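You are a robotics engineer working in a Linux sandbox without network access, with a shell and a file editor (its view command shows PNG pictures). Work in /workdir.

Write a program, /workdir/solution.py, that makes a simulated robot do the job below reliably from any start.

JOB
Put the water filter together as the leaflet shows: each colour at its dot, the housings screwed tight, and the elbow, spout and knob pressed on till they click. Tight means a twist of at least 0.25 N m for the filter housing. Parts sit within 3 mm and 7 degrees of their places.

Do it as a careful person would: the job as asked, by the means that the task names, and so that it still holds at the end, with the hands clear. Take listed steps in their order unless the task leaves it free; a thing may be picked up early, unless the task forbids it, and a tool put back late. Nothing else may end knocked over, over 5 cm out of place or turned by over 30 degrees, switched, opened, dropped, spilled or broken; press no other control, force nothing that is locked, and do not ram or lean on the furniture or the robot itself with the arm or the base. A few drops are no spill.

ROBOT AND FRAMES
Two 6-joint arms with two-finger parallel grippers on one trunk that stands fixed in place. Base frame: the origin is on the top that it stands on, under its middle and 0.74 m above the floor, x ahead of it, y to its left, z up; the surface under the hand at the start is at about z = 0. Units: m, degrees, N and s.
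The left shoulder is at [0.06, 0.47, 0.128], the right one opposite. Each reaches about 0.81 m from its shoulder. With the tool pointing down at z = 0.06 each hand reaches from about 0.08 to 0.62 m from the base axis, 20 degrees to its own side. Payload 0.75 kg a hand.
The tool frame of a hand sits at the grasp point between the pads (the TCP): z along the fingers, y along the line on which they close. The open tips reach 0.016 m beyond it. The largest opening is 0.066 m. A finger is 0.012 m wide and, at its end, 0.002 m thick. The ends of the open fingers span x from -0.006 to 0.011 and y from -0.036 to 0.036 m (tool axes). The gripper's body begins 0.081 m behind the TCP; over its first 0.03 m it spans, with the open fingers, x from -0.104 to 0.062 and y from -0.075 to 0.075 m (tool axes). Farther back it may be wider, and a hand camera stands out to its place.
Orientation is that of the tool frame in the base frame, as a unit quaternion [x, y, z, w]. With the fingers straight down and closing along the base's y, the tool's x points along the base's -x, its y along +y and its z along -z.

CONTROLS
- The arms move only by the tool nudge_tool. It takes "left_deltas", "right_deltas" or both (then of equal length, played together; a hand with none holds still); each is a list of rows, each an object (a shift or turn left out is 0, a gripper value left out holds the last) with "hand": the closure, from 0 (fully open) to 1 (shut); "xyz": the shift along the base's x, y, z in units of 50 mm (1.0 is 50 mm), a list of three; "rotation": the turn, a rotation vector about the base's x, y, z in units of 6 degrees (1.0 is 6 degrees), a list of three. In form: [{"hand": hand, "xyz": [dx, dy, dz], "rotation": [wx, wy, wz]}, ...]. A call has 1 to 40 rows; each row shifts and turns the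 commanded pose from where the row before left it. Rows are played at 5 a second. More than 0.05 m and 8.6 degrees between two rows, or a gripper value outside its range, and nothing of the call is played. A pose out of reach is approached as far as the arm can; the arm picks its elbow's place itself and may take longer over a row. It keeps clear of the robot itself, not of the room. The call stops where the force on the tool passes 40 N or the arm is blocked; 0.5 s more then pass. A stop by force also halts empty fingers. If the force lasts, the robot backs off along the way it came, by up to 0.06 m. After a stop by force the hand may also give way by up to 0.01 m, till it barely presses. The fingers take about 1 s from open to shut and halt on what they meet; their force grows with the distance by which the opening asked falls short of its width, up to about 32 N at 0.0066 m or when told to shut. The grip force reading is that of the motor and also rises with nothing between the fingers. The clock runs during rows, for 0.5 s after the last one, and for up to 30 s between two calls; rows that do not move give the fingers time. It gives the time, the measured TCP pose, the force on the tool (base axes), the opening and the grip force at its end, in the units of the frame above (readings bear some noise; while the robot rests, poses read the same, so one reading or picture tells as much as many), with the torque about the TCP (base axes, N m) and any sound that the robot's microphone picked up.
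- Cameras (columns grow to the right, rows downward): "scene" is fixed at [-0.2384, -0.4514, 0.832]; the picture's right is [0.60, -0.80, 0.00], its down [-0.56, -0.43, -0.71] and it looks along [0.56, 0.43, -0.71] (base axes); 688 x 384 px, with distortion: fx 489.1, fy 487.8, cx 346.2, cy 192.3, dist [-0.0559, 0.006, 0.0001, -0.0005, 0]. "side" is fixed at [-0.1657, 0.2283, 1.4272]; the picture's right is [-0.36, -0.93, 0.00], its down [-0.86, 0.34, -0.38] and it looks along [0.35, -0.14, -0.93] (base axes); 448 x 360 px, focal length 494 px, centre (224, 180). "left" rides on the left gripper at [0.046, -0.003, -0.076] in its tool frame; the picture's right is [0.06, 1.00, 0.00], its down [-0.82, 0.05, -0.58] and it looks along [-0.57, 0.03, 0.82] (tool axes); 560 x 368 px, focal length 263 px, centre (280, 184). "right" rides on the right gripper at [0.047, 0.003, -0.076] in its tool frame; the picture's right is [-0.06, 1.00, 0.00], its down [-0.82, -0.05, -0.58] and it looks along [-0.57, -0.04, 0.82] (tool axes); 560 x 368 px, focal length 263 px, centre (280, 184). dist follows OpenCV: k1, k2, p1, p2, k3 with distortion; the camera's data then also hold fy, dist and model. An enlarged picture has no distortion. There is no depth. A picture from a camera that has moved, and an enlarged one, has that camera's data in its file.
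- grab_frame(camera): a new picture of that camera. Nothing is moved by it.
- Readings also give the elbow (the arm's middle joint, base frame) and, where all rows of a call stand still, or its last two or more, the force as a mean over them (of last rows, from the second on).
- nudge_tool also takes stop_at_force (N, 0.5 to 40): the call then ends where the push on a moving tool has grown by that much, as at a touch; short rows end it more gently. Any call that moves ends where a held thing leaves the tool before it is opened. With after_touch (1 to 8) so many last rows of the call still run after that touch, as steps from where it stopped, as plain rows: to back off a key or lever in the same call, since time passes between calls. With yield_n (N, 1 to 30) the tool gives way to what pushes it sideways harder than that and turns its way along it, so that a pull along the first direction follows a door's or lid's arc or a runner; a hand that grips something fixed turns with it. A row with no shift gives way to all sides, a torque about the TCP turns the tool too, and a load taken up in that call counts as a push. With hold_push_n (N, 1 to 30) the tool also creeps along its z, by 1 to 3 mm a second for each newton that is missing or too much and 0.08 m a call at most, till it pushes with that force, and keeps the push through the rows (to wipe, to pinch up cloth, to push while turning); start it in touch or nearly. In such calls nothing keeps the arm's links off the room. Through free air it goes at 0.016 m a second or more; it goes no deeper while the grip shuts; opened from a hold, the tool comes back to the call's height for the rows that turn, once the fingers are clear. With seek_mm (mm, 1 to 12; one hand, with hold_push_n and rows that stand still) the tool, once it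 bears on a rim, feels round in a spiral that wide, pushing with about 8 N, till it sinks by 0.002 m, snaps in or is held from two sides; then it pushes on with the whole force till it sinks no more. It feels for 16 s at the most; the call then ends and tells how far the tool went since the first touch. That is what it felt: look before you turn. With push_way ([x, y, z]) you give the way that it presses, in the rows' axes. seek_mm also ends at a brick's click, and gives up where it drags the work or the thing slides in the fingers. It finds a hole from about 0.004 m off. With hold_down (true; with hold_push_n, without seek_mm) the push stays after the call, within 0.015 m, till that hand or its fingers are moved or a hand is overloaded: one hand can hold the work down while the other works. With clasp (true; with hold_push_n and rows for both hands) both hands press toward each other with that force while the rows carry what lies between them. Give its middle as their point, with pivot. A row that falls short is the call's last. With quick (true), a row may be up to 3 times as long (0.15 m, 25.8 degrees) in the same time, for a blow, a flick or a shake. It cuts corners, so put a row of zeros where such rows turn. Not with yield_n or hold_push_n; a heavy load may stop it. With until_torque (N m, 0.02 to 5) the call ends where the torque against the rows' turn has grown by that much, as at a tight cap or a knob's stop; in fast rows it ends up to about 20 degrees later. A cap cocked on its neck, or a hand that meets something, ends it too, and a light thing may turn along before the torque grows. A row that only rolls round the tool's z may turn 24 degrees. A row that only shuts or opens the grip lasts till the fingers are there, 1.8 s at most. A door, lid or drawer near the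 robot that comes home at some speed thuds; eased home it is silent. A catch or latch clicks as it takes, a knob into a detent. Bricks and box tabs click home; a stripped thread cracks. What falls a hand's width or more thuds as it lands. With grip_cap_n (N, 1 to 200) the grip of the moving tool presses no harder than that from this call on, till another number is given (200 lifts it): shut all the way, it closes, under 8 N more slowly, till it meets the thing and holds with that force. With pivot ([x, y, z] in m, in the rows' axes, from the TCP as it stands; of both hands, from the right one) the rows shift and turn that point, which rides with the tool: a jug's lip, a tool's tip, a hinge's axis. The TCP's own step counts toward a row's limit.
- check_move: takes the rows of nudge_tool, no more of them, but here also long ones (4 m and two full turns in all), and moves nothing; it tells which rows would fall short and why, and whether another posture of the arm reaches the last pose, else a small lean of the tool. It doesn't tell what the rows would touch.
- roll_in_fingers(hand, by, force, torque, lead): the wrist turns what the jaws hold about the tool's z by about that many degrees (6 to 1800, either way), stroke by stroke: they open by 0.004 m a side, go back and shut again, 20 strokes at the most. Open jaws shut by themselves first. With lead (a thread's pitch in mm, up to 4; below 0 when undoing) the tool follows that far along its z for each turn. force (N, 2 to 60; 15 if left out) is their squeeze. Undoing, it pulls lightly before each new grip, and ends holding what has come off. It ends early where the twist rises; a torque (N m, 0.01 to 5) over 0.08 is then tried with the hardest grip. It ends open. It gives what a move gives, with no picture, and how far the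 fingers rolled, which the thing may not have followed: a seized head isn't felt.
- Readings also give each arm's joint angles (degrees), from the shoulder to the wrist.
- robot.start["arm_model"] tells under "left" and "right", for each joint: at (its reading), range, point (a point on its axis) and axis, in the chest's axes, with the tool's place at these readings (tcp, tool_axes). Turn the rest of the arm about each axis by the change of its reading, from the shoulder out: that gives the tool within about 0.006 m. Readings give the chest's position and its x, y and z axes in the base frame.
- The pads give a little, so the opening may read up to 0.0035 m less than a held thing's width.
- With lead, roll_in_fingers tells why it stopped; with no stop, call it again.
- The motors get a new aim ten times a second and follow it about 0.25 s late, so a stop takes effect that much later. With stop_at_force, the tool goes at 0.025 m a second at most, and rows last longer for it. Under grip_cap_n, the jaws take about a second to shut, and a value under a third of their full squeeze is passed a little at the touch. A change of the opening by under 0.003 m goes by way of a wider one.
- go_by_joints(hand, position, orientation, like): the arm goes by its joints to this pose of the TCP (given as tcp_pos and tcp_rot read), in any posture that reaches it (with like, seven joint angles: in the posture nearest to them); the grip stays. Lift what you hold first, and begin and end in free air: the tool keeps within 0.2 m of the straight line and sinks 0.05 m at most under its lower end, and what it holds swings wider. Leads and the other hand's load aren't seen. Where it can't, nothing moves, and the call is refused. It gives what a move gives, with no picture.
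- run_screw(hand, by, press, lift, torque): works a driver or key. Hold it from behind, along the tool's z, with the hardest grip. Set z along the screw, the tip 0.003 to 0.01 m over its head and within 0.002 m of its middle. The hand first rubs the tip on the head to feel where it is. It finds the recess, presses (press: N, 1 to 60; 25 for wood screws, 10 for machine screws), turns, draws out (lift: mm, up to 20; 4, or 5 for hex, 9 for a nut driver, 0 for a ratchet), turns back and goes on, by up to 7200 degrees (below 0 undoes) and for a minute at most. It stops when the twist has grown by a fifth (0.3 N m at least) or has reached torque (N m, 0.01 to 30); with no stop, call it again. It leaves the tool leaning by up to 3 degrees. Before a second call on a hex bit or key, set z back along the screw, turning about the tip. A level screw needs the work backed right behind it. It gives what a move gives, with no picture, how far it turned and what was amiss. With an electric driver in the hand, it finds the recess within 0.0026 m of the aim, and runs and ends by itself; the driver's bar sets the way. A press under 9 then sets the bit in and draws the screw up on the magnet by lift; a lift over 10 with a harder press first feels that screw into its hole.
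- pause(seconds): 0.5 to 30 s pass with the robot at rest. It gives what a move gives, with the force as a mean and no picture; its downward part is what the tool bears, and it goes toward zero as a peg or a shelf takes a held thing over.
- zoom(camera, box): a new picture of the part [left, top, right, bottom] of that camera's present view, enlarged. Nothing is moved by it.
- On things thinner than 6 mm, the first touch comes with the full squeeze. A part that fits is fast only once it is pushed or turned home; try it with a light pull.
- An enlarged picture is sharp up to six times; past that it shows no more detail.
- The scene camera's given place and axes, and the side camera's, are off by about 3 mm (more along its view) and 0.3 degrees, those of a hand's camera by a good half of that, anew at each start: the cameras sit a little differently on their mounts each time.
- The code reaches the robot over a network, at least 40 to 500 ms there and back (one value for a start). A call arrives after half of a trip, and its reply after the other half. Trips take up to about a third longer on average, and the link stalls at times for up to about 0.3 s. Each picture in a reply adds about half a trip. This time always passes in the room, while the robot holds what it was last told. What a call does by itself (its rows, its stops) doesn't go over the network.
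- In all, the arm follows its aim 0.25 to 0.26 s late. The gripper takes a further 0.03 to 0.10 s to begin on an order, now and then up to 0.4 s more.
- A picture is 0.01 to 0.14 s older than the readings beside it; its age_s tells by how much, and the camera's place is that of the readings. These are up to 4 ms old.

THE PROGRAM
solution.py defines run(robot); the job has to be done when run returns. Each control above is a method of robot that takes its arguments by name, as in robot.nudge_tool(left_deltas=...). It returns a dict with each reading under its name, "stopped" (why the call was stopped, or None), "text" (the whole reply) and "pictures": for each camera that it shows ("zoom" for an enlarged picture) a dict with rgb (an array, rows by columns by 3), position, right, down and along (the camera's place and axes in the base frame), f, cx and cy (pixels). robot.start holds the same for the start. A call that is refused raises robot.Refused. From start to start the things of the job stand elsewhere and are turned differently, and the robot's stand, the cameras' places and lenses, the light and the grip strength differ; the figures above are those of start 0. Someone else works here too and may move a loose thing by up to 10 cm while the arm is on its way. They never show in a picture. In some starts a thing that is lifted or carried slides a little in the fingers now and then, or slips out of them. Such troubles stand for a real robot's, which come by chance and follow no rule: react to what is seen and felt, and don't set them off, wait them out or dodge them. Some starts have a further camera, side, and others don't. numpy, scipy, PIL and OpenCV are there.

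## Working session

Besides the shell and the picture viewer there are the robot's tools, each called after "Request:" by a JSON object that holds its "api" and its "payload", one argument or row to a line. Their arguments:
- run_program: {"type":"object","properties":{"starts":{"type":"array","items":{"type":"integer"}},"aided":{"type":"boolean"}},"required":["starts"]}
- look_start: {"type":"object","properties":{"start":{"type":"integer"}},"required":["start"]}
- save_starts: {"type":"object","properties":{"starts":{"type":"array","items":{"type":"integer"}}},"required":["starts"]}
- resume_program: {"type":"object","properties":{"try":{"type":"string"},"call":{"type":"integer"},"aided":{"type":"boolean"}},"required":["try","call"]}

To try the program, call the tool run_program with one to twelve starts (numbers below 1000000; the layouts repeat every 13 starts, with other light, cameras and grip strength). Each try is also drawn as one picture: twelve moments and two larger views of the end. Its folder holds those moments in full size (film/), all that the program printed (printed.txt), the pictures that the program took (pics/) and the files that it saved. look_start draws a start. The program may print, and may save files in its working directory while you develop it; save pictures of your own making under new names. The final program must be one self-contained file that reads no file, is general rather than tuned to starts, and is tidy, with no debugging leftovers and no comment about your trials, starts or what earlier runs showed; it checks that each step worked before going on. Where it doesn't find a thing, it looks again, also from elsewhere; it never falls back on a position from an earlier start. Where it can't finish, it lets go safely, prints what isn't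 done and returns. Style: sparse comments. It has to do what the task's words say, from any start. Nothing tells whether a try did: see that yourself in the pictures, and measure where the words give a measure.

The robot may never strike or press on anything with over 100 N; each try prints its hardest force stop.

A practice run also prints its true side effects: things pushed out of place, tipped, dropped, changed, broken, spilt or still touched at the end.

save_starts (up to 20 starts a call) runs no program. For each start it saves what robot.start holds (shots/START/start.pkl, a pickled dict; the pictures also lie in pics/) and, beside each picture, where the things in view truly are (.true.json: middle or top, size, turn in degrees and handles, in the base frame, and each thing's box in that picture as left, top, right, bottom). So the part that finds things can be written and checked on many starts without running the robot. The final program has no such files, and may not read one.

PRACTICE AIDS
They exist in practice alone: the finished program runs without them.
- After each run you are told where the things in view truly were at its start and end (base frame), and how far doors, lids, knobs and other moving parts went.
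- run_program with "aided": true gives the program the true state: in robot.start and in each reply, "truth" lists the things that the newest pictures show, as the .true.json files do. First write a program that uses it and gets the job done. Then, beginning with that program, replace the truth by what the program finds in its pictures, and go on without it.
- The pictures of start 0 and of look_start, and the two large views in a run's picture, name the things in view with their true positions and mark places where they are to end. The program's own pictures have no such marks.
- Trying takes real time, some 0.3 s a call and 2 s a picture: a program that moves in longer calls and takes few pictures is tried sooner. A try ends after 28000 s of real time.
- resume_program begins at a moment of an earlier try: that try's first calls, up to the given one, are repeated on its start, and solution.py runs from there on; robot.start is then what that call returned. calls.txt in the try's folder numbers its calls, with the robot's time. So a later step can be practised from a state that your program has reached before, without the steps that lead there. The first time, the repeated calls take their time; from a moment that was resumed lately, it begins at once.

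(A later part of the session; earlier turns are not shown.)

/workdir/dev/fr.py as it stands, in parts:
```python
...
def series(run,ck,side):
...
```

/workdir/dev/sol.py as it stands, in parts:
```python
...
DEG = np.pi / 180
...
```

```bash
cd /workdir; cat dev/src/d_view.py dev/src/h_survey.py
```

```text
# ---------------------------------------------------------------- pictures and edge fitting

def likeness(rgb, colour, shades=(-0.3, 0.25)):
    """0 to 1: how well rgb passes for the colour, within that range of log brightness; 1 for an unknown colour."""
    colour = np.asarray(colour, np.float32)
    light = np.log((rgb.max(-1) + 8) / (colour.max(-1) + 8))
    shade = np.clip(light, *shades)
    r, g, b = np.moveaxis(np.log(rgb + 10), -1, 0)
    r0, g0, b0 = np.moveaxis(np.log(colour * np.exp(shade)[..., None] + 10), -1, 0)
    u, v = r0 - g0 + 1e-3, b0 - g0
    du, dv, size = r - g - u, b - g - v, np.hypot(u, v)
    deep, hue = (du * u + dv * v) / size, (du * v - dv * u) / size
    like = np.exp(-0.5 * ((deep / (0.13 + 0.14 * size)) ** 2 + (hue / (0.13 + 0.06 * size)) ** 2 + ((light - shade) / 0.22) ** 2))
    return np.nan_to_num(like, nan=1.0)


class View:
    """A picture without distortion, with the pixels that the robot hides and the camera's corrected pose."""

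    def __init__(self, picture, camera, calibration, mount=None):
        rgb = np.asarray(picture['rgb'])
        self.f, self.centre = picture['f'], np.array([picture['cx'], picture['cy']]) - 0.5
        if 'dist' in picture:
            def matrix(fy):
                return np.array([[self.f, 0, self.centre[0]], [0, fy, self.centre[1]], [0, 0, 1]])
            rgb = cv2.undistort(rgb, matrix(picture.get('fy', self.f)), np.array(picture['dist'], float), None, matrix(self.f))
        self.rgb, self.gain = np.ascontiguousarray(rgb), np.ones(3, np.float32)
        self.size = np.array(rgb.shape[1::-1])
        self.hidden, self.maps = np.zeros(rgb.shape[:2], np.uint8), {}
        u, _, v = np.linalg.svd(np.array([picture['right'], picture['down'], picture['along']]).T)
        self.given = pose(u @ v, picture['position'])
        self.camera, self.calibration, self.mount = camera, calibration, mount
        self.q = None if mount is None else joints_for(camera, self.given @ inv(mount))
        self.refresh()

    def pose_for(self, x):
        given = self.given if self.q is None else self.calibration.tool(self.camera, self.q, x) @ self.mount
        return given @ exp_pose(x[self.calibration.camera[self.camera]])

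    def refresh(self):
        self.T = self.pose_for(self.calibration.x)
        self.origin = self.T[:3, 3]

    def project(self, points):
        p = (points - self.origin) @ self.T[:3, :3]
        return p[..., :2] / np.maximum(p[..., 2:], 1e-3) * self.f + self.centre, p[..., 2]

    def rays(self, uv):
        return np.concatenate([(uv - self.centre) / self.f, np.ones(uv.shape[:-1] + (1,))], -1) @ self.T[:3, :3].T

    def on_level(self, uv, z):
        rays = self.rays(uv)
        return self.origin + rays * (z - self.origin[2]) / np.minimum(rays[..., 2:], -1e-3)

    def sample(self, uv):
        uv = uv.astype(np.float32)
        flat = uv.reshape(len(uv), -1, 2)
        rgb = cv2.remap(self.rgb, flat, None, cv2.INTER_LINEAR, borderMode=cv2.BORDER_REPLICATE)
        return rgb.reshape(uv.shape[:-1] + (3,)) * self.gain

    def shows(self, uv):
        inside = ((uv > 3) & (uv < self.size - 4)).all(-1)
        at = np.clip(uv, 0, self.size - 1).astype(int)
        return inside & (self.hidden[at[..., 1], at[..., 0]] == 0)

    def hide_balls(self, balls):
        uv, depth = self.project(balls[:, :3])
        for spot, z, r in zip(uv, depth, balls[:, 3]):
            if z > 1.5 * r and np.abs(spot).max() < 1e4:
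                cv2.circle(self.hidden, tuple(spot.astype(int).tolist()), int((1.15 * r + 0.004) * self.f / z), 1, -1)

    def hide_fingers(self, gap):
        tool = self.calibration.tool(self.camera, self.q)
        for hull, sign in itertools.product(FINGER_HULLS, (1, -1)):
            uv, _ = self.project(apply(tool, (hull + [0, gap / 2, 0]) * [1, sign, 1]))
            cv2.fillConvexPoly(self.hidden, cv2.convexHull(uv.astype(np.int32)), 1)

    def covered(self, things):
        """1 where the robot or a known thing is."""
        mask = self.hidden.copy()
        for thing in things:
            uv, depth = self.project(apply(thing.T, thing.shape.hull))
            if thing.kind != 'board' and depth.max() > 0.03 and (depth.min() > 0.01 or thing.kind == 'leaflet'):
                hull = cv2.convexHull(np.clip(uv, -2e4, 2e4).astype(np.int32))
                cv2.fillConvexPoly(mask, hull, 1)
                cv2.polylines(mask, [hull], True, 1, int(min(0.006 * self.f / depth.max(), 12)) + 2)
        return mask

    def evidence(self, colour):
        """0 to 1 for each pixel: its likeness to the colour, or without one, how sharp a grey line it lies on."""
        key = str(colour)
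        if key not in self.maps:
            if colour.max() < 50:
                self.maps[key] = (255 * np.clip((78 - self.rgb.max(2) * self.gain.mean()) / 30, 0, 1)).astype(np.uint8)
            elif np.isnan(colour[0]):
                light = np.log(cv2.GaussianBlur(self.rgb.max(2), (0, 0), 0.8) * self.gain.mean() + 10)
                lines = np.abs(light - cv2.GaussianBlur(light, (0, 0), 2)) / 0.06 - 0.3
                self.maps[key] = (255 * np.clip(lines, 0, 1)).astype(np.uint8)
            else:
                small = cv2.resize(self.rgb, None, fx=0.5, fy=0.5, interpolation=cv2.INTER_AREA) * self.gain
                like = likeness(small, colour, (-0.1, 0.5) if colour.min() > 150 else (-0.6, 0.2))
                self.maps[key] = cv2.resize((255 * like).astype(np.uint8), tuple(self.size.tolist()))
        return self.maps[key] / np.float32(255)

    def balance(self, things):
        """Takes out colour cast and exposure, by the table, the board and the base's plate."""
        uv = np.mgrid[6:self.size[0]:14, 6:self.size[1]:14].reshape(2, -1).T.astype(float)
        uv = uv[self.shows(uv)]
        rays = self.rays(uv)
        depth, colour, which = cast(things, self.origin, rays)
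        spot = self.origin + rays * np.minimum(depth, 9)[:, None]
        flat = (spot[:, 0] > 0) & (spot[:, 0] < 0.56) & (np.abs(spot[:, 1]) < 0.55) & (spot[:, 2] < 0.0125)
        self.gain[:] = 1
        seen = self.sample(uv) + 1
        known = flat | (norm(colour - PLATE, axis=1) < 1)
        for _ in range(2 * (known.sum() > 12)):
            warm = seen[flat, 0] * self.gain[0] > 1.42 * seen[flat, 2] * self.gain[2]
            colour[flat] = np.where(warm[:, None], WOOD, TABLE)
            ratio = np.log(colour[known] / seen[known])
            light = ratio.mean(1, keepdims=True)
            self.gain[:] = np.exp(np.median(ratio - light, 0) + np.percentile(light, 40))


class Edges:
    """The edge points that a thing should show in a view, each with the colours to its two sides."""

    def __init__(self, view, thing, others):
        self.view = view
        points, tangents = thing.shape.outline(apply(inv(thing.T), view.origin))
        uv, depth = view.project(apply(thing.T, points))
        way = unit(view.project(apply(thing.T, points + 1e-4 * tangents))[0] - uv)
        normal = np.c_[way[:, 1], -way[:, 0]]
        self.scale = view.f / max(np.median(depth), 0.03)
        keep = (depth > 0.03) & view.shows(uv) & view.shows(uv + 3 * normal) & view.shows(uv - 3 * normal)
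        points, uv, depth, normal = points[keep], uv[keep], depth[keep], normal[keep]
        step = max(1.0, self.scale * 0.4 * MM)
        rays = view.rays(uv + np.array([-0.3, 0.3, -2, 2])[:, None, None] * step * normal).reshape(-1, 3)
        t, colour, which = cast([thing] + others, view.origin, rays)
        t, colour, own = t.reshape(4, -1), colour.reshape(4, -1, 3), which.reshape(4, -1) == 0
        contrast = colour[1] - colour[0]
        rim = own[0] != own[1]
        fold = own[0] & own[1] & ((norm(contrast, axis=1) > 30) | (np.isnan(colour[0, :, 0]) != np.isnan(colour[1, :, 0])))
        fold &= ~(norm(colour[3] - colour[2] - contrast, axis=1) > 0.45 * norm(contrast, axis=1))
        keep = (rim | fold) & (np.abs(np.minimum(t[0], t[1]) - depth) < 0.006)
        keep &= ~(rim & (norm(contrast, axis=1) < 12) & (colour[0].max(1) < 60))
        self.points, self.uv, self.normal, self.rim = points[keep], uv[keep], normal[keep], rim[keep]
        self.colours, self.own = colour[2:, keep].astype(np.float32), own[2:, keep]

    def __len__(self):
        return len(self.points)

    def match(self, a, b, rows=slice(None)):
        """0 to 1: how well the colours a and b, seen to the two sides, suit each edge."""
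        expected, own = self.colours[:, rows, None], self.own[:, rows, None]
        want, got = expected[1] - expected[0], b - a
        strong, size = norm(want, axis=-1), norm(got, axis=-1)
        same_way = np.clip((want * got).sum(-1) / (strong * size + 1), 0, 1) ** 2
        score = np.minimum(1, size / np.clip(np.nan_to_num(0.4 * strong), 14, 36)) * np.where(strong > 50, same_way, 1)
        for seen, colour, mine in zip((a, b), expected, own):
            least = np.where(mine, 0.05, 0.6)
            score = score * (least + (1 - least) * np.sqrt(likeness(seen, colour, (-0.6, 0.35))))
        return score

    def best_shift(self, reach):
        """The shift in the picture, within reach (m), under which the edges match best."""
        step = max(1.5, reach * self.scale / 8)
        span = np.arange(-8, 9) * min(step, reach * self.scale / 8)
        shifts = np.stack(np.meshgrid(span, span), -1).reshape(-1, 2)
        rows = slice(None, None, len(self) // 70 + 1)
        uv, across = self.uv[rows, None] + shifts, self.normal[rows, None] * step
        scores = self.match(self.view.sample(uv - across), self.view.sample(uv + across), rows).mean(0)
        return shifts[scores.argmax()], scores.max()

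    def search(self, T, shift, reach):
        """Looks across each edge for the best match within reach (px)."""
        self.uv = self.view.project(apply(T, self.points))[0] + shift
        step = max(1.0, reach / 9)
        count = int(np.ceil(reach / step))
        offsets = np.arange(-count - 2, count + 3) * step
        seen = self.view.sample(self.uv[:, None] + offsets[:, None] * self.normal[:, None])
        slope = norm(seen[:, 3:-1] - seen[:, 1:-3], axis=-1)
        score = self.match(seen[:, :-4], seen[:, 4:]) * np.minimum(1, 0.3 + slope / (norm(seen[:, 4:] - seen[:, :-4], axis=-1) + 1))
        score[:, 1:-1] *= (slope[:, 1:-1] >= slope[:, :-2]) & (slope[:, 1:-1] > slope[:, 2:])
        offsets, rows = offsets[2:-2], np.arange(len(self))
        i = 1 + (score * np.exp(-0.7 * (offsets / reach) ** 2))[:, 1:-1].argmax(1)
        a, b, c = slope[rows, i - 1], slope[rows, i], slope[rows, i + 1]
        found = offsets[i] + step * np.clip(0.5 * (a - c) / (a - 2 * b + c - 1e-6), -0.6, 0.6)
        self.target = (self.uv * self.normal).sum(1) + found
        self.weight = score[rows, i] * (score[rows, i] > 0.15)

    def linearise(self, T, pivot):
        """Misses (px), and their change with a shift of T and a turn about the pivot, in T's own axes."""
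        uv, depth = self.view.project(apply(T, self.points))
        pull = np.c_[self.normal * self.view.f, -((uv - self.view.centre) * self.normal).sum(1)] / depth[:, None]
        pull = pull @ self.view.T[:3, :3].T @ T[:3, :3]
        return self.target - (uv * self.normal).sum(1), np.c_[pull, np.cross(self.points - pivot, pull)]


FREE = np.array([0.03, 0.03, 0.03, 0.3, 0.3, 0.3])
LEVEL = np.array([0.03, 0.03, 0.0005, 0.003, 0.003, 0.3])


def fit(thing, views, others, reach, spread=FREE, anchor=None, axes=np.eye(3), doubt=1e-6, hunt=0.0, make=Edges):
    """Moves the thing, by up to reach, onto its edges in the views; sets its score and returns the information
    about its pose. It may stray from the anchor by spread, along and about the axes; each view by doubt."""
    pivot = thing.shape.middle
    anchor = (thing.T if anchor is None else anchor) @ pose(None, pivot)
    turn = np.kron(np.eye(2), axes.T @ thing.T[:3, :3])
    prior = turn.T @ np.diag(1 / np.asarray(spread) ** 2) @ turn
    info, thing.score, thing.edges = np.zeros((6, 6)), 0.0, []
    offsets = {view: np.zeros(2) for view in views}
    for stage, share in enumerate((1, 0.7, 0.4, 0.2, 0)):
        if stage in (0, 2, 4):
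            sets = [e for e in (make(view, thing, others) for view in views) if len(e) > 7]
        if not sets:
            return info
        for e in sets:
            if hunt and stage == 0:
                offsets[e.view] = e.best_shift(hunt)[0]
            e.blur = max(1.0, 0.45 * MM * e.scale)
            e.reach = max(reach * share * e.scale, 2 + e.blur)
            e.search(thing.T, offsets[e.view], e.reach)
        for _ in range(3):
            info, pull, links = np.zeros((6, 6)), np.zeros(6), []
            for e in sets:
                miss, J = e.linearise(thing.T, pivot)
                e.miss = miss - e.normal @ offsets[e.view]
                weight = e.weight / (1 + (e.miss / (0.3 * e.reach)) ** 2) ** 2 / (0.3 * e.reach) ** 2
                rows = np.c_[J, miss, e.normal]
                sums = (rows.T * weight) @ rows
                links.append(np.linalg.solve(sums[7:, 7:] + np.eye(2) / (doubt * e.scale) ** 2, sums[7:, :7]))
                sums = sums[:6, :7] - sums[:6, 7:] @ links[-1]
                info, pull = info + sums[:, :6], pull + sums[:, 6]
            middle = thing.T @ pose(None, pivot)
            step = np.linalg.solve(info + prior, pull + prior @ log_pose(inv(middle) @ anchor))
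            thing.T = middle @ exp_pose(step) @ pose(None, -pivot)
            for e, link in zip(sets, links):
                offsets[e.view] = link[:, 6] - link[:, :6] @ step
    for e in sets:
        e.hits = (e.weight * np.exp(-0.5 * (e.miss / e.blur) ** 2)).sum()
    thing.edges, thing.score = sets, sum(e.hits for e in sets) / (sum(map(len, sets)) + 5 * len(views))
    return info


class FingerEdges(Edges):
    """The outline of the open fingers' ends, in the tool's frame."""

    def __init__(self, view, tool, others):
        corners = np.array([(17.3, 9.8, -20), (7.2, 0.3, 16), (-2.2, 0, 16), (-14.7, 3.2, -20)]) * MM + [0, tool.gap / 2 + 0.5 * MM, 0]
        points, normals = [], []
        for sign in (1, -1):
            ends = corners * [1, sign, 1]
            uv = view.project(apply(tool.T, ends))[0]
            for i, count in enumerate((14, 10, 14)):
                way = unit(uv[i + 1] - uv[i])
                normal = np.array([way[1], -way[0]])
                points.append(along(ends[i], ends[i + 1], count + 2)[1:-1])
                normals.append(np.tile(normal * np.sign(normal @ (uv[i] - uv.mean(0))), (count, 1)))
        self.view, self.points, self.normal, self.scale = view, np.vstack(points), np.vstack(normals), view.f / 0.1

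    def match(self, a, b, rows=slice(None)):
        return np.clip((b.max(-1) - a.max(-1) - 15) / 35, 0, 1) * (a.max(-1) < 75)


TABLE_LOW, TABLE_HIGH = (0.02, -0.56), (0.66, 0.58)
WANTED = {'housing': 3, 'cap': 3, 'mineral cartridge': 1, 'washer': 3, 'flow limiter': 1, 'check valve': 1,
          'carbon cartridge': 1, 'seal': 3, 'knob': 1, 'sediment cartridge': 1, 'elbow': 1, 'spout': 1}


class Survey(Rig):
    def first_look(self):
        """Finds the board, the leaflet and the base with the fixed cameras; returns their enlarged pictures."""
        views = [self.picture(camera) for camera in self.fixed]
        self.board = find_board(views)
        self.leaflet = find_leaflet(views, self.board)
        for arm in self.arms.values():
            self.sight_fingers(arm, self.picture(arm.side))
            self.park(arm)
        views = [view for camera in self.fixed for view in self.tiles(camera, TABLE_LOW, TABLE_HIGH, 1100)]
        self.base = find_base(views, self.things())
        if self.base is None:
            raise Trouble('the base is not to be seen')
        self.calibration.free_base(self.base.T, 0.02)
        for camera in self.fixed:
            for view in self.tiles(camera, self.base.centre - 0.02, self.base.centre + 0.02, 1200)[:1]:
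                views.append(view)
                self.sight_base(view, 0.015)
        return views

    def calibrate(self, arm):
        """Looks at the base from varied postures; returns the pictures."""
        views, sighted = [], 0
        near = self.base.centre + 0.04 * unit((SHOULDER[arm.side] - self.base.centre) * [1, 1, 0])
        for distance, turn, pitch, below in ((0.36, 0, 10, 20), (0.3, 60, 0, 16), (0.3, 130, -20, 16), (0.27, 0, -10, 14),
                                             (0.3, -70, 10, 16), (0.36, -25, 35, 20), (0.27, 25, 30, 16)):
            try:
                views.append(self.look(arm, near, distance, turn=turn * np.sign(SHOULDER[arm.side][1]), pitch=pitch, below=below))
            except Trouble:
                continue
            self.sight_fingers(arm, views[-1])
            sighted += self.sight_base(views[-1], 0.05 if sighted < 1 else 0.02 if sighted < 4 else 0.01)
        if sighted < 4:
            raise Trouble(f'the {arm.side} hand camera does not find the base')
        return views

    def scan(self, arm, turn=0.0):
        """Pictures of the arm's half of the table."""
        views = []
        for x, y in ((0.47, 0.27), (0.5, 0.45), (0.3, 0.42), (0.18, 0.3), (0.15, 0.1), (0.3, 0.2)):
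            try:
                views.append(self.look(arm, (x, y * np.sign(SHOULDER[arm.side][1]), 0), 0.34, turn=turn, pitch=0, below=17))
            except Trouble:
                continue
        return views

    def missing(self):
        there = [t.kind for t in self.parts] + self.done
        return {kind: count - there.count(kind) for kind, count in WANTED.items() if count > there.count(kind)}

    def gather(self, views, low=TABLE_LOW, high=TABLE_HIGH):
        """Adds the missing parts that the views show."""
        for view in views:
            view.refresh()
        for kind, count in self.missing().items():
            found = find_parts(kind, count, views, self.things(), self.board, low, high)
            self.parts += found
            for t in found: self.note('found', kind, t.score, t.T[:3, 3] * 1e3, angle_between(t.axis, UP) / DEG) #D
        for view in views:
            view.maps = {}

    def lift_clear(self, arm):
        tip = apply(arm.T, TIP)[2] - (arm.held.shape.reach if arm.held else 0)
        goal = arm.raised(arm.q, TALLEST + 0.03 - tip) if tip < TALLEST + 0.02 else None
        if goal is not None:
            self.travel(arm, goal)

    def search(self, spot=None):
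        """Looks for the missing parts: first about the spot, then over the whole table."""
        for arm in self.arms.values():
            self.lift_clear(arm)
        self.floor = TALLEST
        try:
            if spot is not None:
                spot = np.r_[spot[:2], 0.02]
                arm = min(self.arms.values(), key=lambda a: norm(SHOULDER[a.side] - spot))
                self.park(self.other(arm))
                views = [self.look(arm, spot, 0.33, turn=turn, below=16) for turn in (-45, 45)]
                self.park(arm)
                views += [view for camera in self.fixed for view in self.tiles(camera, spot - 0.1, spot + 0.1, 1100)]
                self.gather(views, np.maximum(spot[:2] - 0.16, TABLE_LOW), np.minimum(spot[:2] + 0.16, TABLE_HIGH))
            for turn in (30, -40):
                if self.missing():
                    views = []
                    for arm in self.arms.values():
                        self.park(self.other(arm), turn / 2)
                        views += self.scan(arm, turn)
                    self.park(arm, turn / 2)
                    self.gather(views + [view for camera in self.fixed for view in self.tiles(camera, TABLE_LOW, TABLE_HIGH, 1100)])
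        finally:
            self.floor = 0

    def survey(self):
        views = self.first_look()
        for arm in self.arms.values():
            views += self.calibrate(arm) + self.scan(arm)
            self.park(arm)
        for view in views:
            view.refresh()
        fit(self.board, views, self.things(self.board), 0.008, LEVEL, doubt=0.002)
        self.gather(views)
        self.search()
```

```bash
cd /workdir; cat dev/harness.py dev/replay.py dev/rr.py dev/fr.py dev/build.sh dev/ed.py solution.py sol_steps.py; ls runs
```

```text
"""dev only: records the robot's replies, logs to out.txt"""
import sys, pickle, time, contextlib, traceback, copy, numpy as np, cv2
np.set_printoptions(suppress=True,linewidth=220,precision=3)
class Refused(Exception): pass
def pack(r):
    r=dict(r); r['pictures']={k:{**p,'rgb':cv2.imencode('.png',np.asarray(p['rgb']),[cv2.IMWRITE_PNG_COMPRESSION,1])[1]} for k,p in (r.get('pictures') or {}).items()}; return r
def unpack(r):
    r=dict(r); r['pictures']={k:{**p,'rgb':cv2.imdecode(p['rgb'],1)} for k,p in r['pictures'].items()}; return r
class Rec:
    def __init__(s,robot):
        s.robot=robot; s.start=robot.start; s.Refused=robot.Refused; s.n=0; s.f=open('rec.pkl','wb'); pickle.dump(('start',{},pack(robot.start)),s.f); s.last=robot.start; s.clock=0
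    def note(s,*words,view=None,thing=None):
        tag=''
        if view is not None:
            import ds,os
            s.k=s.__dict__.get('k',0)+1; tag=f'[{s.k}]'; os.makedirs('fits',exist_ok=True)
            cv2.imwrite(f'fits/{s.k:03d}_{words[0]}.jpg',ds.show(view,[thing] if thing else []),[cv2.IMWRITE_JPEG_QUALITY,92])
        f=lambda w:np.array2string(w.astype(float),precision=1 if np.abs(w).max()>1.6 or len(w)!=3 or w[0]<.2 else 3,separator=',').replace(' ','') if isinstance(w,np.ndarray) else f'{w:.2f}' if isinstance(w,(float,np.floating)) else w
        print(f'{s.n}@{s.clock:.0f}{tag}',*map(f,words))
    def __getattr__(s,name):
        if name.startswith('__'): raise AttributeError(name)
        def call(**k):
            r=getattr(s.robot,name)(**k); s.n+=1; s.last=r; s.clock=r.get('clock',s.clock); pickle.dump((name,k,pack(r)),s.f); s.f.flush(); return r
        return call
def records(d):
    out=[]
    with open(d+'/rec.pkl','rb') as f:
        while True:
            try: out.append(pickle.load(f))
            except Exception: return out
def save(obj,name,rig):
    r=rig.robot; rig.robot=None
    try: pickle.dump(obj,open(name,'wb'))
    finally: rig.robot=r
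def logged(main):
    def run(robot):
        t=time.process_time()
        with open('out.txt','w',buffering=1) as f, contextlib.redirect_stdout(f):
            try: res=main(Rec(robot))
            except Exception: res=traceback.format_exc()[-600:]; print(traceback.format_exc())
        print(res,'cpu',round(time.process_time()-t))
    return run

def checkpoint(rig,name):
    for t in rig.things(): t.edges=[]
    save((rig,rig.robot.n),name+'.ck',rig); print('checkpoint',name,rig.robot.n)
def restore(path,robot):
    rig,n=pickle.load(open('/workdir/runs/'+path+'.ck','rb')); rig.robot=robot; robot.n=n
    import sol
    for t in rig.parts: t.shape=sol.SHAPES[t.kind]
    return rig

class Replay:
    """plays recorded replies back; pictures are matched in order"""
    Refused=Refused
    def __init__(s,run):
        s.R=records('/workdir/runs/'+run); s.start=unpack(s.R[0][2]); s.i=0
    def __getattr__(s,name):
        if name.startswith('__'): raise AttributeError(name)
        def call(**k):
            if name in('zoom','grab_frame'):
                s.i+=1
                while s.i<len(s.R) and s.R[s.i][0]!=name: s.i+=1
                if s.i>=len(s.R): raise SystemExit
            elif s.i+1>=len(s.R): raise SystemExit
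            elif s.R[s.i+1][0]==name: s.i+=1
            return unpack(s.R[s.i][2])
        return call
import sys,os,importlib.util,harness
run=sys.argv[1]; script=sys.argv[2] if len(sys.argv)>2 else '/workdir/solution.py'
os.makedirs('/tmp/replay',exist_ok=True); os.system('rm -rf /tmp/replay/*'); os.chdir('/tmp/replay')
spec=importlib.util.spec_from_file_location('s',script); m=importlib.util.module_from_spec(spec); spec.loader.exec_module(m)
r=harness.Replay(run); r.i=int(os.environ.get("AT",0)); m.run(r)
import sys,harness,numpy as np
R=harness.records('/workdir/runs/'+sys.argv[1]); side=sys.argv[4] if len(sys.argv)>4 else 'left'
for i in range(int(sys.argv[2]),min(int(sys.argv[3])+1,len(R))):
    name,k,r=R[i]
    if name in('zoom','grab_frame'): continue
    rows=k.get(side+'_deltas',[]); s=np.sum([x.get('xyz',[0,0,0]) for x in rows],0)*50 if rows else ''
    print(i,name,len(rows),s,{a:b for a,b in k.items() if 'deltas' not in a},[x['hand'] for x in rows if 'hand' in x][:1],r['clock'],r[side+'_tcp_pos'],r[side+'_force'],r[side+'_wrist_torque'],r[side+'_finger_gap'],r[side+'_grip_force'],r['stopped'],{a:b for a,b in r.items() if not a.startswith(('left','right','chest')) and a not in('pictures','text','clock','stopped')})
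from sol import *
import harness,pickle,sys
np.set_printoptions(suppress=True,linewidth=220,precision=2)
def series(run,ck,side):
    R=harness.records('/workdir/runs/'+run); out=[]
    def T(r): return pose(Rotation.from_quat(r[side+'_tcp_rot']).as_matrix(),r[side+'_tcp_pos'])
    C=chain(side,pickle.load(open('/workdir/runs/'+ck+'.ck','rb'))[0].arms[side].command)[2] if ck else T(R[0][2])
    q=joints_for(side,T(R[0][2])); c=joints_for(side,C)
    for i,(name,k,r) in enumerate(R[1:],1):
        rows=k.get(side+'_deltas',[])
        for x in rows: C=pose(rot(np.array(x.get('rotation',[0,0,0]))*6*DEG)@C[:3,:3],C[:3,3]+np.array(x.get('xyz',[0,0,0]))*.05)
        if side+'_tcp_pos' not in r: continue
        if rows and r['stopped']: C=T(r)
        q2,c2=joints_for(side,T(r)),joints_for(side,C)
        out.append((i,name,len(rows),(c2-c)/DEG,(q2-q)/DEG,(c2-q2)/DEG,q2,r)); q,c=q2,c2
    return out
if __name__=='__main__':
    for i,name,n,dc,dq,e,q,r in series('015_start1','014_start1/step0','left')[int(sys.argv[1]):int(sys.argv[2])]:
        if n or np.abs(dq).max()>.03: print(i,n,*[f'{a:6.2f}{b:6.2f}{c:6.2f} |' for a,b,c in zip(dc[:5],dq,e)],'zoom' if not n else '')
#!/bin/bash
cat /workdir/dev/src/[a-z]_*.py > /workdir/dev/sol.py
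grep -v '#D$' /workdir/dev/sol.py > /workdir/dev/release.py
import glob
def sub(a,b,n=1):
    hits=[(f,open(f).read()) for f in sorted(glob.glob('/workdir/dev/src/*.py'))]
    c=sum(s.count(a) for f,s in hits); assert c==n,(a[:80],c)
    for f,s in hits:
        if a in s: open(f,'w').write(s.replace(a,b))
import sys; sys.path.insert(0,'/workdir/dev')
from sol import *
import harness
@harness.logged
def run(robot):
    rig=harness.restore('014_start1/step0',robot)
    for k,step in list(enumerate(STEPS))[1:4]:
        for s in step: rig.fill(s)
        harness.checkpoint(rig,f'step{k}')
    return robot.clock
import sys; sys.path.insert(0,'/workdir/dev')
from sol import *
import harness
@harness.logged
def run(robot):
    rig=harness.restore('014_start1/step0',robot)
    for k,step in list(enumerate(STEPS))[1:4]:
        for s in step: rig.fill(*s)
        harness.checkpoint(rig,f'step{k}')
    return robot.clock
002_start1
003_start1
004_start1
004_start10
004_start3
004_start8
005_start1
005_start4
005_start5
006_start1
007_start1
007_start8
008_start0
008_start12
008_start4
009_start1
009_start10
009_start11
009_start2
009_start3
009_start5
009_start6
009_start7
009_start8
009_start9
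010_start1
011_start1
012_start1
013_start1
014_start1
015_start1
016_start1
017_start1
018_start1
019_start1
020_start1
021_start1
022_start1
```

```bash
cd /workdir; grep -v ' base \| low ' runs/022_start1/out.txt | cut -c1-200 | head -120
```

```text
186@0 PLAN washer [-85.,31.] left True 0.13 0.10 0.00
191@189[1] sight washer 0.29 [-0.4,0.,0.8] z 12.84 tilt 0.15
194@190[2] sight washer 0.34 [-0.4,-0.,0.] z 12.84 tilt 0.51
197@194 grip [0.315,-0.093,0.877] [-1.1,0.7,-1.] [-1.7,1.,-1.6] gap 28.60
201@198[3] held washer 0.47 [-0.2,-0.1,0.] [0.1,0.6,-0.]
207@203 settled 6 [-1.2,0.1,-4.]
211@207 insert [-1.2,0.1,-4.] tilt 0.84 end [-0.5,-0.6,18.9] 0.77 [0.6,-1.1,1.2]
215@209[6] seated washer 0.39 [0.509,-0.415,-0.303] [0.1,-0.2,0.]
215@209 PLAN washer [0.,31.] left True 0.27 8.03 8.00
219@212[7] sight washer 0.38 [-0.2,0.6,0.3] z 12.51 tilt 0.30
222@213[8] sight washer 0.39 [0.1,-0.2,0.1] z 12.63 tilt 0.48
232@222 grip [-0.3,0.1,1.7] [2.9,-1.9,-0.5] [1.3,-2.6,-1.6] gap 28.80
236@226[9] held washer 0.57 [-0.3,0.,0.] [0.432,-1.589,0.34]
242@232 settled 5 [-0.4,-0.1,-0.3]
244@234 insert [-0.4,-0.1,-0.3] tilt 0.66 end [-0.3,-0.,18.2] 0.84 [-3.3,3.7,0.1]
248@236[12] seated washer 0.40 [0.,-0.1,0.5] [-0.4,0.4,-0.]
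248@236 PLAN washer [85.,31.] left True 1.12 29.19 29.00
252@241[13] sight washer 0.49 [2.4,1.5,0.7] z 0.72 tilt 0.36
255@242[14] sight washer 0.47 [0.1,0.4,0.1] z 0.83 tilt 0.37
265@251 grip [-1.,-0.9,-1.4] [1.7,3.8,-0.7] [1.8,1.6,-0.8] gap 29.00
269@258[15] held washer 0.72 [-2.8,0.,1.] [0.8,-0.5,5.1]
276@264 settled 6 [0.4,0.9,3.5]
281@268 insert [0.4,0.9,3.5] tilt 0.51 end [0.4,-2.1,21.8] 1.46 [-5.4,7.4,7.7]
285@270[18] seated washer 0.00 [0.,0.,0.] [0.,0.,0.]
checkpoint step1 285
285@270 PLAN sediment cartridge [-85.,31.] left True 0.05 0.77 0.00
289@276[19] sight sediment cartridge 0.72 [-0.3,-1.8,0.] z 11.80 tilt 0.61
292@277[20] sight sediment cartridge 0.56 [-0.2,0.2,0.] z 11.83 tilt 0.68
294@280 grip [0.2,-0.3,0.5] [-0.1,0.3,-0.6] [-0.7,0.7,-1.7] gap 34.80
298@284[21] held sediment cartridge 0.60 [-1.4,-0.1,0.5] [0.317,-0.12,0.024]
301@287 settled 3 [0.1,-0.,-0.4]
311@295 insert [0.1,-0.,-0.4] tilt 0.52 end [0.292,-0.589,0.093] 1.29 [-5.3,4.7,13.4]
315@298[24] seated sediment cartridge 0.76 [0.262,0.203,-1.003] [-0.1,-0.1,-1.6]
315@298 PLAN carbon cartridge [0.,31.] left True 0.24 15.41 15.00
319@302[25] sight carbon cartridge 0.71 [1.,-1.9,-0.8] z 10.77 tilt 0.70
322@303[26] sight carbon cartridge 0.72 [-0.2,0.5,0.] z 10.81 tilt 0.74
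326@307 grip [-0.3,0.4,1.] [0.312,-0.298,-0.983] [0.43,0.176,-1.163] gap 34.80
330@313[27] held carbon cartridge 0.74 [-0.8,-0.2,0.8] [-0.2,-0.2,-0.1]
337@319 settled 7 [0.1,-0.3,-2.7]
345@326 insert [0.1,-0.3,-2.7] tilt 0.76 end [1.5,-1.9,21.8] 0.95 [-0.6,0.5,1.1]
349@328[30] seated carbon cartridge 0.82 [0.366,-0.226,-1.043] [0.243,-0.403,-0.573]
349@328 PLAN mineral cartridge [85.,31.] left True 0.96 29.19 29.00
354@333[31] sight mineral cartridge 0.49 [3.3,0.7,-1.] z -1.20 tilt 0.64
357@334[32] sight mineral cartridge 0.42 [-0.5,0.1,0.5] z -0.73 tilt 0.78
360@338 grip [-0.2,0.6,-0.4] [0.1,-0.5,0.4] [1.105,0.228,0.184] gap 35.20
364@343[33] held mineral cartridge 0.45 [-1.1,-0.4,0.3] [0.981,0.578,-0.581]
370@349 settled 6 [1.2,-0.4,2.5]
377@354 insert [1.2,-0.4,2.5] tilt 1.23 end [-0.5,-0.7,17.3] 1.26 [0.4,0.8,11.2]
381@357[36] seated mineral cartridge 0.00 [-0.,0.2,-0.2] [0.491,0.086,-0.]
checkpoint step2 381
381@357 PLAN cap [-85.,31.] left True 0.58 22.04 22.00
385@361[37] sight cap 0.48 [0.807,-0.48,-0.45] z -0.69 tilt 0.11
388@362[38] sight cap 0.48 [-0.2,-1.1,-0.7] z -1.38 tilt 0.32
396@371 grip [1.6,1.,0.9] [-1.6,-1.1,-0.9] [-1.2,-1.5,-0.9] gap 42.70
402@379[39] held cap 0.31 [-0.3,0.,-0.1] [-0.2,0.3,0.]
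408@384 settled 6 [-1.6,0.7,-2.6]
415@390 insert [-1.6,0.7,-2.6] tilt 0.35 end [2.7,-1.5,-2.5] 1.12 [-3.7,3.4,12.4]
419@393[42] seated cap 0.33 [-0.3,0.7,-0.8] [-0.2,-0.2,5.4]
419@393 PLAN cap [0.,31.] right True 0.52 3.08 22.00
424@399[43] sight cap 0.50 [0.75,-1.272,-1.092] z 8.37 tilt 19.93
427@400[44] sight cap 0.51 [0.307,-0.013,-0.058] z 8.31 tilt 19.69
433@406 grip [0.789,-0.212,-0.372] [-1.,-0.,0.4] [-1.3,-0.4,-0.] gap 41.80
435@410 TROUBLE the right arm was stopped: stopped in row 12 (right hand): the held thing left the tool; the commanded pose is now the measured one
443@417 found cap 0.56 [434.9,-335.8,12.1] 0.10
443@417 PLAN cap [0.,31.] right True 0.64 21.87 22.00
447@422[45] sight cap 0.54 [-0.3,1.1,0.5] z 0.64 tilt 0.36
450@423[46] sight cap 0.53 [-0.2,-0.3,-0.] z 0.61 tilt 0.50
458@431 grip [11.3,-2.8,-13.4] [-10.9,2.,13.2] [-10.9,2.3,13.2] gap 0.00
459@432 TROUBLE the cap is not in the fingers
468@444 found cap 0.58 [345.4,-470.9,0.] 0.40
468@444 PLAN cap [0.,31.] right True 0.64 21.97 22.00
472@448[47] sight cap 0.53 [-0.8,0.3,0.5] z 0.51 tilt 0.31
475@450[48] sight cap 0.53 [-0.1,-0.,0.] z 0.54 tilt 0.54
483@457 grip [4.8,-4.9,-14.1] [-4.9,4.4,14.] [-5.4,4.7,13.5] gap 0.00
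484@459 TROUBLE the cap is not in the fingers
493@470 found cap 0.62 [345.3,-471.,0.1] 0.27
493@470 PLAN cap [0.,31.] right True 0.64 21.89 22.00
497@474[49] sight cap 0.53 [-0.5,0.7,0.5] z 0.61 tilt 0.34
500@476[50] sight cap 0.52 [-0.,-0.2,0.2] z 0.80 tilt 0.56
508@483 grip [4.8,-4.2,-13.1] [-4.6,3.8,13.1] [-5.,4.5,13.4] gap 0.00
509@484 TROUBLE the cap is not in the fingers
518@496 found cap 0.64 [345.3,-470.8,0.1] 0.35
518@496 PLAN cap [0.,31.] right True 0.64 21.86 22.00
522@500[51] sight cap 0.55 [-0.5,0.5,0.4] z 0.48 tilt 0.34
525@502[52] sight cap 0.52 [-0.2,-0.3,0.2] z 0.65 tilt 0.55
533@510 grip [8.9,-8.2,-14.] [-8.7,7.6,13.8] [-8.9,7.7,14.] gap 0.00
534@511 TROUBLE the cap is not in the fingers
543@522 found cap 0.60 [345.4,-470.8,0.1] 0.28
543@522 PLAN cap [0.,31.] right True 0.64 21.92 22.00
547@526[53] sight cap 0.54 [-0.7,0.5,0.4] z 0.45 tilt 0.46
550@528[54] sight cap 0.52 [-0.,-0.4,0.2] z 0.68 tilt 0.54
558@536 grip [8.9,-7.4,-13.3] [-8.7,6.6,13.1] [-9.,6.7,12.7] gap 0.00
559@537 TROUBLE the cap is not in the fingers
568@548 found cap 0.61 [345.3,-470.9,0.] 0.30
568@548 PLAN cap [0.,31.] right True 0.64 21.89 22.00
572@553[55] sight cap 0.49 [-0.4,0.9,0.4] z 0.46 tilt 0.40
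575@554[56] sight cap 0.53 [-0.5,-0.5,0.4] z 0.83 tilt 0.55
583@562 grip [10.2,-8.9,-13.7] [-9.9,8.2,13.6] [-9.6,8.7,13.6] gap 0.00
584@564 TROUBLE the cap is not in the fingers
593@575 found cap 0.63 [345.3,-470.9,0.] 0.32
593@575 PLAN cap [0.,31.] right True 0.64 21.91 22.00
597@579[57] sight cap 0.53 [-0.7,0.4,0.5] z 0.60 tilt 0.36
600@580[58] sight cap 0.53 [-0.1,0.,0.1] z 0.66 tilt 0.59
608@589 grip [5.1,-8.3,-13.5] [-5.1,7.7,13.3] [-5.4,6.8,12.3] gap 0.00
609@590 TROUBLE the cap is not in the fingers
618@601 found cap 0.62 [345.3,-470.9,0.1] 0.34
618@601 PLAN cap [85.,31.] right True 0.17 8.29 8.00
622@605[59] sight cap 0.41 [-0.6,-0.9,0.5] z 0.58 tilt 0.53
625@606[60] sight cap 0.43 [-0.4,0.,-0.1] z 0.51 tilt 0.51
633@614 grip [-2.1,-0.1,-16.7] [1.4,-0.,16.7] [1.4,-0.6,16.7] gap 0.20
634@615 TROUBLE the cap is not in the fingers
643@625 found cap 0.61 [345.3,-470.9,0.1] 0.26
643@625 PLAN cap [85.,31.] right True 0.16 8.19 8.00
647@628[61] sight cap 0.42 [-1.,-0.7,0.3] z 0.43 tilt 0.60
650@630[62] sight cap 0.41 [-0.2,-0.,0.1] z 0.52 tilt 0.47
658@638 grip [-1.8,0.5,-15.5] [1.1,-0.5,15.5] [1.3,0.2,15.6] gap 0.00
659@639 TROUBLE the cap is not in the fingers
668@648 found cap 0.53 [345.5,-470.7,0.1] 0.30
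668@648 PLAN cap [85.,31.] right True 0.17 8.29 8.00
672@652[63] sight cap 0.42 [-0.9,-1.,0.2] z 0.34 tilt 0.63
```

```bash
cd /workdir/dev; cat > t20.py <<'E'
from fr import *
side=sys.argv[1]
for i,name,n,dc,dq,e,q,r in series('022_start1','014_start1/step0',side):
    if int(sys.argv[2])<=i+186<=int(sys.argv[3]) and n: print(i+186,n,*[f'{a:6.2f}{b:6.2f}{c:6.2f} |' for a,b,c in zip(dc[:5],dq,e)],r[side+'_force'],r[side+'_tcp_pos'],[k for k in r if 'reach' in k])
print(q/DEG)
E
python t20.py right 434 485; python t20.py left 328 346
```

```text
434 3   0.00  0.05 -0.13 |  -2.18 -1.64 -1.10 |  -1.82 -1.56 -1.81 |  -0.21 -0.60 -0.00 |   3.38  3.33  0.94 | [-0.8, 0.0, -2.2] [0.5312, -0.3498, 0.047] []
435 21  11.92 11.78  0.00 |   0.25 -0.84  0.00 | -21.49-23.29  0.00 |   0.48  0.48  0.00 |  16.63 17.56  0.00 | [6.5, 1.7, 0.7] [0.5343, -0.236, 0.1759] []
436 1   0.00 -0.15  0.15 |   0.00  0.07 -0.07 |   0.00 -0.14  0.14 |   0.00  0.02 -0.02 |   0.00  0.67 -0.67 | [2.7, 1.9, 0.6] [0.5333, -0.238, 0.1757] []
437 4   3.29  3.21  0.24 |   3.55  4.94 -1.45 | -23.34-27.92  4.72 |  -3.13 -4.03  0.88 |  29.42 32.18 -3.43 | [-5.8, -3.7, -4.9] [0.4918, -0.2422, 0.2726] []
439 7  -4.90 -4.84  0.18 |  -1.41 -0.37 -2.48 |  -1.25 -0.61  4.08 |   1.25  2.69 -0.56 |  -0.67 -1.40 -2.70 | [-0.2, -0.4, -2.0] [0.5104, -0.2697, 0.2783] []
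441 6 -25.51-25.28 -0.05 | -38.56-40.32 -0.72 |  48.77 49.69  3.15 |   3.03  2.43  0.03 |  -9.87-10.54 -2.03 | [3.0, -0.8, 1.8] [0.381, -0.473, 0.3168] []
444 1   0.00 -0.02 -0.03 |   0.00 -0.18 -0.54 |   0.00  0.43  2.72 |   0.00  0.11 -0.08 |   0.00 -0.37 -1.66 | [3.6, 0.4, 2.6] [0.3808, -0.4727, 0.3156] []
445 11 -17.08-17.96  0.85 |   3.25  0.73  1.98 |  50.31 51.48  1.55 |  24.10 24.47 -0.45 | -48.83-46.25 -4.23 | [0.5, 1.6, 1.3] [0.3324, -0.4891, 0.0666] []
448 3   2.50  1.31  2.04 |   4.29  3.73  2.53 |   1.66  2.28  0.94 |   2.79  2.91 -0.57 |  -5.56 -5.59 -4.21 | [0.3, -0.5, 1.4] [0.3344, -0.4811, 0.0411] []
451 4   0.80  0.73  2.11 |   1.98  1.42  3.09 |   1.47  1.58  0.83 |   1.59  0.92  0.10 |  -2.45 -1.87 -4.79 | [0.5, -0.9, 1.5] [0.3285, -0.4757, 0.0287] []
452 1  -0.01 -0.04  2.14 |  -0.08  0.15  2.87 |  -0.00  0.06  0.77 |   0.67  0.53  0.24 |   0.51  0.30 -4.58 | [-0.8, 0.1, 1.1] [0.3278, -0.4741, 0.0284] []
453 1  -0.08  0.06  2.01 |  -0.03  0.01  2.83 |  -0.00  0.07  0.70 |   0.35  0.46  0.14 |   0.30  0.01 -4.29 | [1.7, -0.6, 1.0] [0.328, -0.4728, 0.0285] []
454 1  -0.01 -0.00  2.00 |  -0.06 -0.06  2.83 |  -0.00  0.10  0.60 |  -0.01  0.24 -0.12 |   0.01 -0.01 -4.27 | [1.0, -1.2, 1.4] [0.3278, -0.4722, 0.0286] []
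455 1  -0.21 -0.02  1.81 |   0.01 -0.01  2.85 |  -0.00  0.04  0.57 |   0.18  0.12 -0.06 |  -0.01 -0.02 -4.26 | [0.7, -0.2, 0.4] [0.3278, -0.472, 0.0286] []
456 1   0.14  0.03  1.92 |  -0.09  0.08  2.68 |  -0.00 -0.08  0.65 |  -0.28 -0.09 -0.26 |  -0.02  0.13 -4.41 | [1.3, -0.2, 0.4] [0.3277, -0.4719, 0.0285] []
457 1   0.01  0.06  1.87 |   0.05  0.02  2.71 |  -0.00  0.09  0.56 |  -0.20 -0.32 -0.14 |   0.13 -0.07 -4.21 | [0.5, 0.2, 1.0] [0.3268, -0.4722, 0.0278] []
458 1   0.00  0.05  1.82 |   0.00 -0.06  2.77 |   0.00  0.08  0.48 |   0.00  0.07 -0.21 |   0.00 -0.11 -4.10 | [0.9, -1.9, 0.7] [0.3268, -0.4719, 0.0278] []
459 3  -0.40  0.02  1.40 |  -6.48 -5.30  1.58 |  -2.30 -1.92  0.11 |  -2.08 -1.66 -0.63 |   7.04  6.98 -4.04 | [0.6, -0.1, -1.7] [0.3241, -0.4678, 0.0602] []
460 1   0.00 -0.21  1.62 |   0.00 -0.15  1.73 |   0.00 -0.10  0.21 |   0.00  0.11 -0.74 |   0.00  0.09 -4.13 | [0.2, 0.1, -1.3] [0.3248, -0.4686, 0.0614] []
461 3  -0.20  0.10  1.32 | -12.95-11.40  0.19 | -15.69-16.45  0.97 |  -4.83 -3.96 -1.62 |  26.77 25.81 -3.17 | [0.1, -0.3, -1.8] [0.3238, -0.4647, 0.192] []
462 15  25.97 27.95 -0.66 |  -3.89 -3.41 -0.29 | -14.99-16.00  1.98 | -26.53-29.42  1.27 |  18.03 17.33 -2.47 | [0.5, -0.3, -2.1] [0.299, -0.4411, 0.2754] []
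464 11 -15.49-17.07  0.92 |   1.79  1.16  0.35 |   0.05 -0.23  2.26 |   1.42  3.88 -1.20 |  -1.74 -1.66 -2.55 | [-2.4, 0.0, -2.2] [0.3076, -0.5001, 0.2708] []
466 6   4.49  4.57  0.84 |  13.12 13.27  0.20 | -21.36-21.33  2.23 |   2.31  0.93  0.18 |   4.98  4.51 -2.09 | [-2.8, -0.6, -3.0] [0.3835, -0.4778, 0.3166] []
469 1   0.00  0.18  0.66 |   0.00  0.13  0.08 |   0.00 -0.17  2.41 |   0.00 -0.03  0.20 |   0.00  0.05 -2.14 | [-0.8, 0.0, -1.2] [0.3841, -0.4769, 0.3168] []
470 10 -16.46-16.78  0.98 |  -2.18 -3.67  1.57 |  54.99 56.12  1.27 |  25.64 26.34 -0.49 | -53.37-51.42 -4.09 | [2.7, -0.5, -0.9] [0.3295, -0.486, 0.0677] []
473 3   2.39  1.46  1.91 |   5.92  4.30  3.19 |   1.34  2.11  0.50 |   3.32  3.38 -0.55 |  -5.76 -5.77 -4.08 | [-0.1, -0.6, 2.0] [0.3323, -0.4783, 0.0417] []
476 4   0.76  0.69  1.98 |   2.30  1.87  3.61 |   0.85  0.96  0.39 |   2.20  1.49  0.16 |  -2.41 -2.17 -4.33 | [0.8, -0.5, 1.2] [0.3311, -0.4743, 0.0302] []
477 1   0.04  0.23  1.79 |  -0.39  0.09  3.13 |  -0.00  0.10  0.29 |   0.60  0.81 -0.05 |   0.05 -0.38 -3.90 | [1.8, -0.7, 0.3] [0.3324, -0.4724, 0.03] []
478 1  -0.04 -0.12  1.87 |   0.09  0.03  3.19 |  -0.00  0.02  0.27 |   0.05  0.28 -0.28 |  -0.38  0.06 -4.34 | [-0.7, 0.0, 0.9] [0.3324, -0.4723, 0.03] []
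479 1  -0.12  0.00  1.75 |   0.03  0.02  3.21 |  -0.00  0.01  0.26 |   0.01  0.01 -0.29 |   0.06 -0.02 -4.26 | [-0.6, 1.0, 0.7] [0.3324, -0.4723, 0.0299] []
480 1  -0.00  0.00  1.75 |   0.02  0.00  3.22 |  -0.00  0.00  0.26 |   0.01  0.00 -0.27 |  -0.02  0.00 -4.28 | [-0.3, -0.3, 0.9] [0.3324, -0.4723, 0.0299] []
481 1  -0.00 -0.02  1.77 |  -0.00  0.15  3.07 |  -0.00 -0.07  0.33 |   0.01  0.03 -0.29 |   0.00 -0.05 -4.23 | [0.0, 0.3, 1.1] [0.3328, -0.4725, 0.0295] []
482 1   1.13  1.02  1.88 |   0.15  0.04  3.19 |  -0.00  0.06  0.27 |   0.03 -0.07 -0.19 |  -0.05 -0.31 -3.97 | [0.7, -0.3, 0.1] [0.3331, -0.4683, 0.029] []
483 1   0.00  0.06  1.81 |   0.00  0.10  3.09 |   0.00 -0.02  0.29 |   0.00 -0.17 -0.02 |   0.00  0.09 -4.06 | [0.5, -0.5, 1.2] [0.3326, -0.4681, 0.0285] []
484 3  -0.39  0.06  1.36 |  -6.91 -5.57  1.75 |  -2.60 -2.24 -0.06 |  -3.12 -2.12 -1.01 |   8.32  7.91 -3.66 | [-0.5, 0.2, -1.5] [0.3296, -0.4618, 0.0623] []
485 1   0.00 -0.02  1.38 |   0.00 -0.35  2.11 |   0.00 -0.21  0.15 |   0.00 -0.39 -0.63 |   0.00  0.28 -3.94 | [0.1, 0.4, -1.4] [0.33, -0.4626, 0.0645] []
[ -0.07  -7.65  81.89  -1.32 101.06   0.66]
328 23 -40.11-39.93  0.08 |  39.74 39.07  0.25 | -69.91-70.49 -0.47 |   1.91  2.29 -0.29 |  32.33 32.19  0.31 | [0.3, 0.2, 0.9] [0.4357, 0.0224, 0.1352] []
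331 1   0.00  0.01  0.07 |   0.41  0.41  0.25 |  -0.00  0.17 -0.64 |   0.24 -0.07  0.02 |  -0.38 -0.47  0.40 | [-0.5, 1.1, 1.0] [0.4363, 0.0215, 0.1304] []
332 1   0.00  0.03  0.03 |  -0.00  0.12  0.13 |  -0.00 -0.06 -0.58 |   0.26 -0.01  0.29 |  -0.08 -0.06  0.37 | [-1.6, 0.3, -0.3] [0.4368, 0.0214, 0.1296] []
333 1   0.00 -0.01  0.05 |  -0.00  0.14 -0.01 |  -0.00  0.22 -0.80 |   0.19  0.52 -0.04 |   0.02 -0.36  0.75 | [1.7, -2.5, 0.7] [0.4384, 0.0221, 0.1271] []
334 1   0.00  0.00  0.04 |  -1.96 -0.29 -1.68 |  -0.00  0.11 -0.91 |  -0.55 -0.21 -0.38 |   0.57  0.83  0.48 | [0.9, -2.0, -2.0] [0.4358, 0.0241, 0.1287] []
335 1  -0.01 -0.04  0.06 |  -0.74 -0.75 -1.68 |  -0.79 -0.64 -1.06 |  -0.22 -0.50 -0.10 |  -0.70 -0.41  0.19 | [-0.3, -1.6, -1.1] [0.4364, 0.0202, 0.1406] []
336 1   0.00  0.03  0.04 |   2.10  0.30  0.12 |   0.52  0.26 -0.80 |   0.71  0.41  0.21 |   0.42 -0.10  0.72 | [-2.8, 2.3, -1.0] [0.4374, 0.0216, 0.136] []
337 1   0.00 -0.06  0.10 |  -0.08  0.24 -0.19 |  -0.02 -0.12 -0.70 |   0.01  0.17  0.05 |   0.15  0.35  0.51 | [-1.8, 1.0, 0.7] [0.4369, 0.0222, 0.134] []
338 1  -0.00  0.01  0.08 |   0.08 -0.00 -0.11 |   0.02  0.01 -0.69 |   0.00 -0.00  0.05 |  -0.20 -0.00  0.32 | [-3.3, 3.5, -1.7] [0.437, 0.0223, 0.134] []
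339 1  -0.00  0.00  0.08 |  -0.00 -0.00 -0.11 |   0.00  0.02 -0.71 |   0.00 -0.00  0.05 |  -0.19 -0.02  0.15 | [-2.5, 3.1, -2.0] [0.437, 0.0223, 0.1339] []
340 1  -0.00  0.04  0.04 |   0.00  0.01 -0.12 |   0.00  0.07 -0.77 |   0.00 -0.02  0.07 |  -0.16 -0.85  0.84 | [1.4, -0.7, 0.5] [0.439, 0.0205, 0.1341] []
341 1  -0.00  0.03  0.01 |  -0.04  0.01 -0.16 |  -0.01 -0.02 -0.77 |  -0.20 -0.01 -0.13 |   0.76  1.05  0.55 | [-2.0, 2.3, -0.2] [0.4369, 0.0233, 0.1333] []
342 1  -0.00 -0.04  0.05 |   0.06  0.07 -0.17 |   0.02 -0.09 -0.66 |  -0.23 -0.09 -0.27 |  -0.63 -0.56  0.47 | [0.8, -0.4, 0.8] [0.4378, 0.0212, 0.1336] []
343 1  -0.00  0.06 -0.01 |   0.22  0.05  0.00 |   0.06 -0.03 -0.57 |   0.00 -0.17 -0.09 |  -0.12 -0.22  0.57 | [0.9, -1.9, 1.3] [0.4384, 0.0206, 0.1335] []
344 1  -0.00  0.01 -0.02 |   0.04  0.02  0.02 |   0.01  0.01 -0.57 |   0.00 -0.00 -0.09 |  -0.10 -0.02  0.49 | [0.2, -0.4, 0.5] [0.4385, 0.0206, 0.1333] []
345 1  -0.00 -0.01 -0.01 |   0.02 -0.02  0.06 |   0.01  0.08 -0.64 |   0.00  0.00 -0.09 |  -0.10 -0.06  0.45 | [-0.6, 0.5, 1.1] [0.4384, 0.0206, 0.1331] []
346 1   0.00 -0.06  0.05 |   0.00  0.10 -0.03 |   0.00  0.10 -0.74 |   0.00  0.17 -0.26 |   0.00  0.26  0.18 | [-3.8, 3.6, -1.1] [0.4376, 0.0215, 0.1313] []
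[ -0.61  -8.13  84.84   0.15 100.31  -0.58]
```

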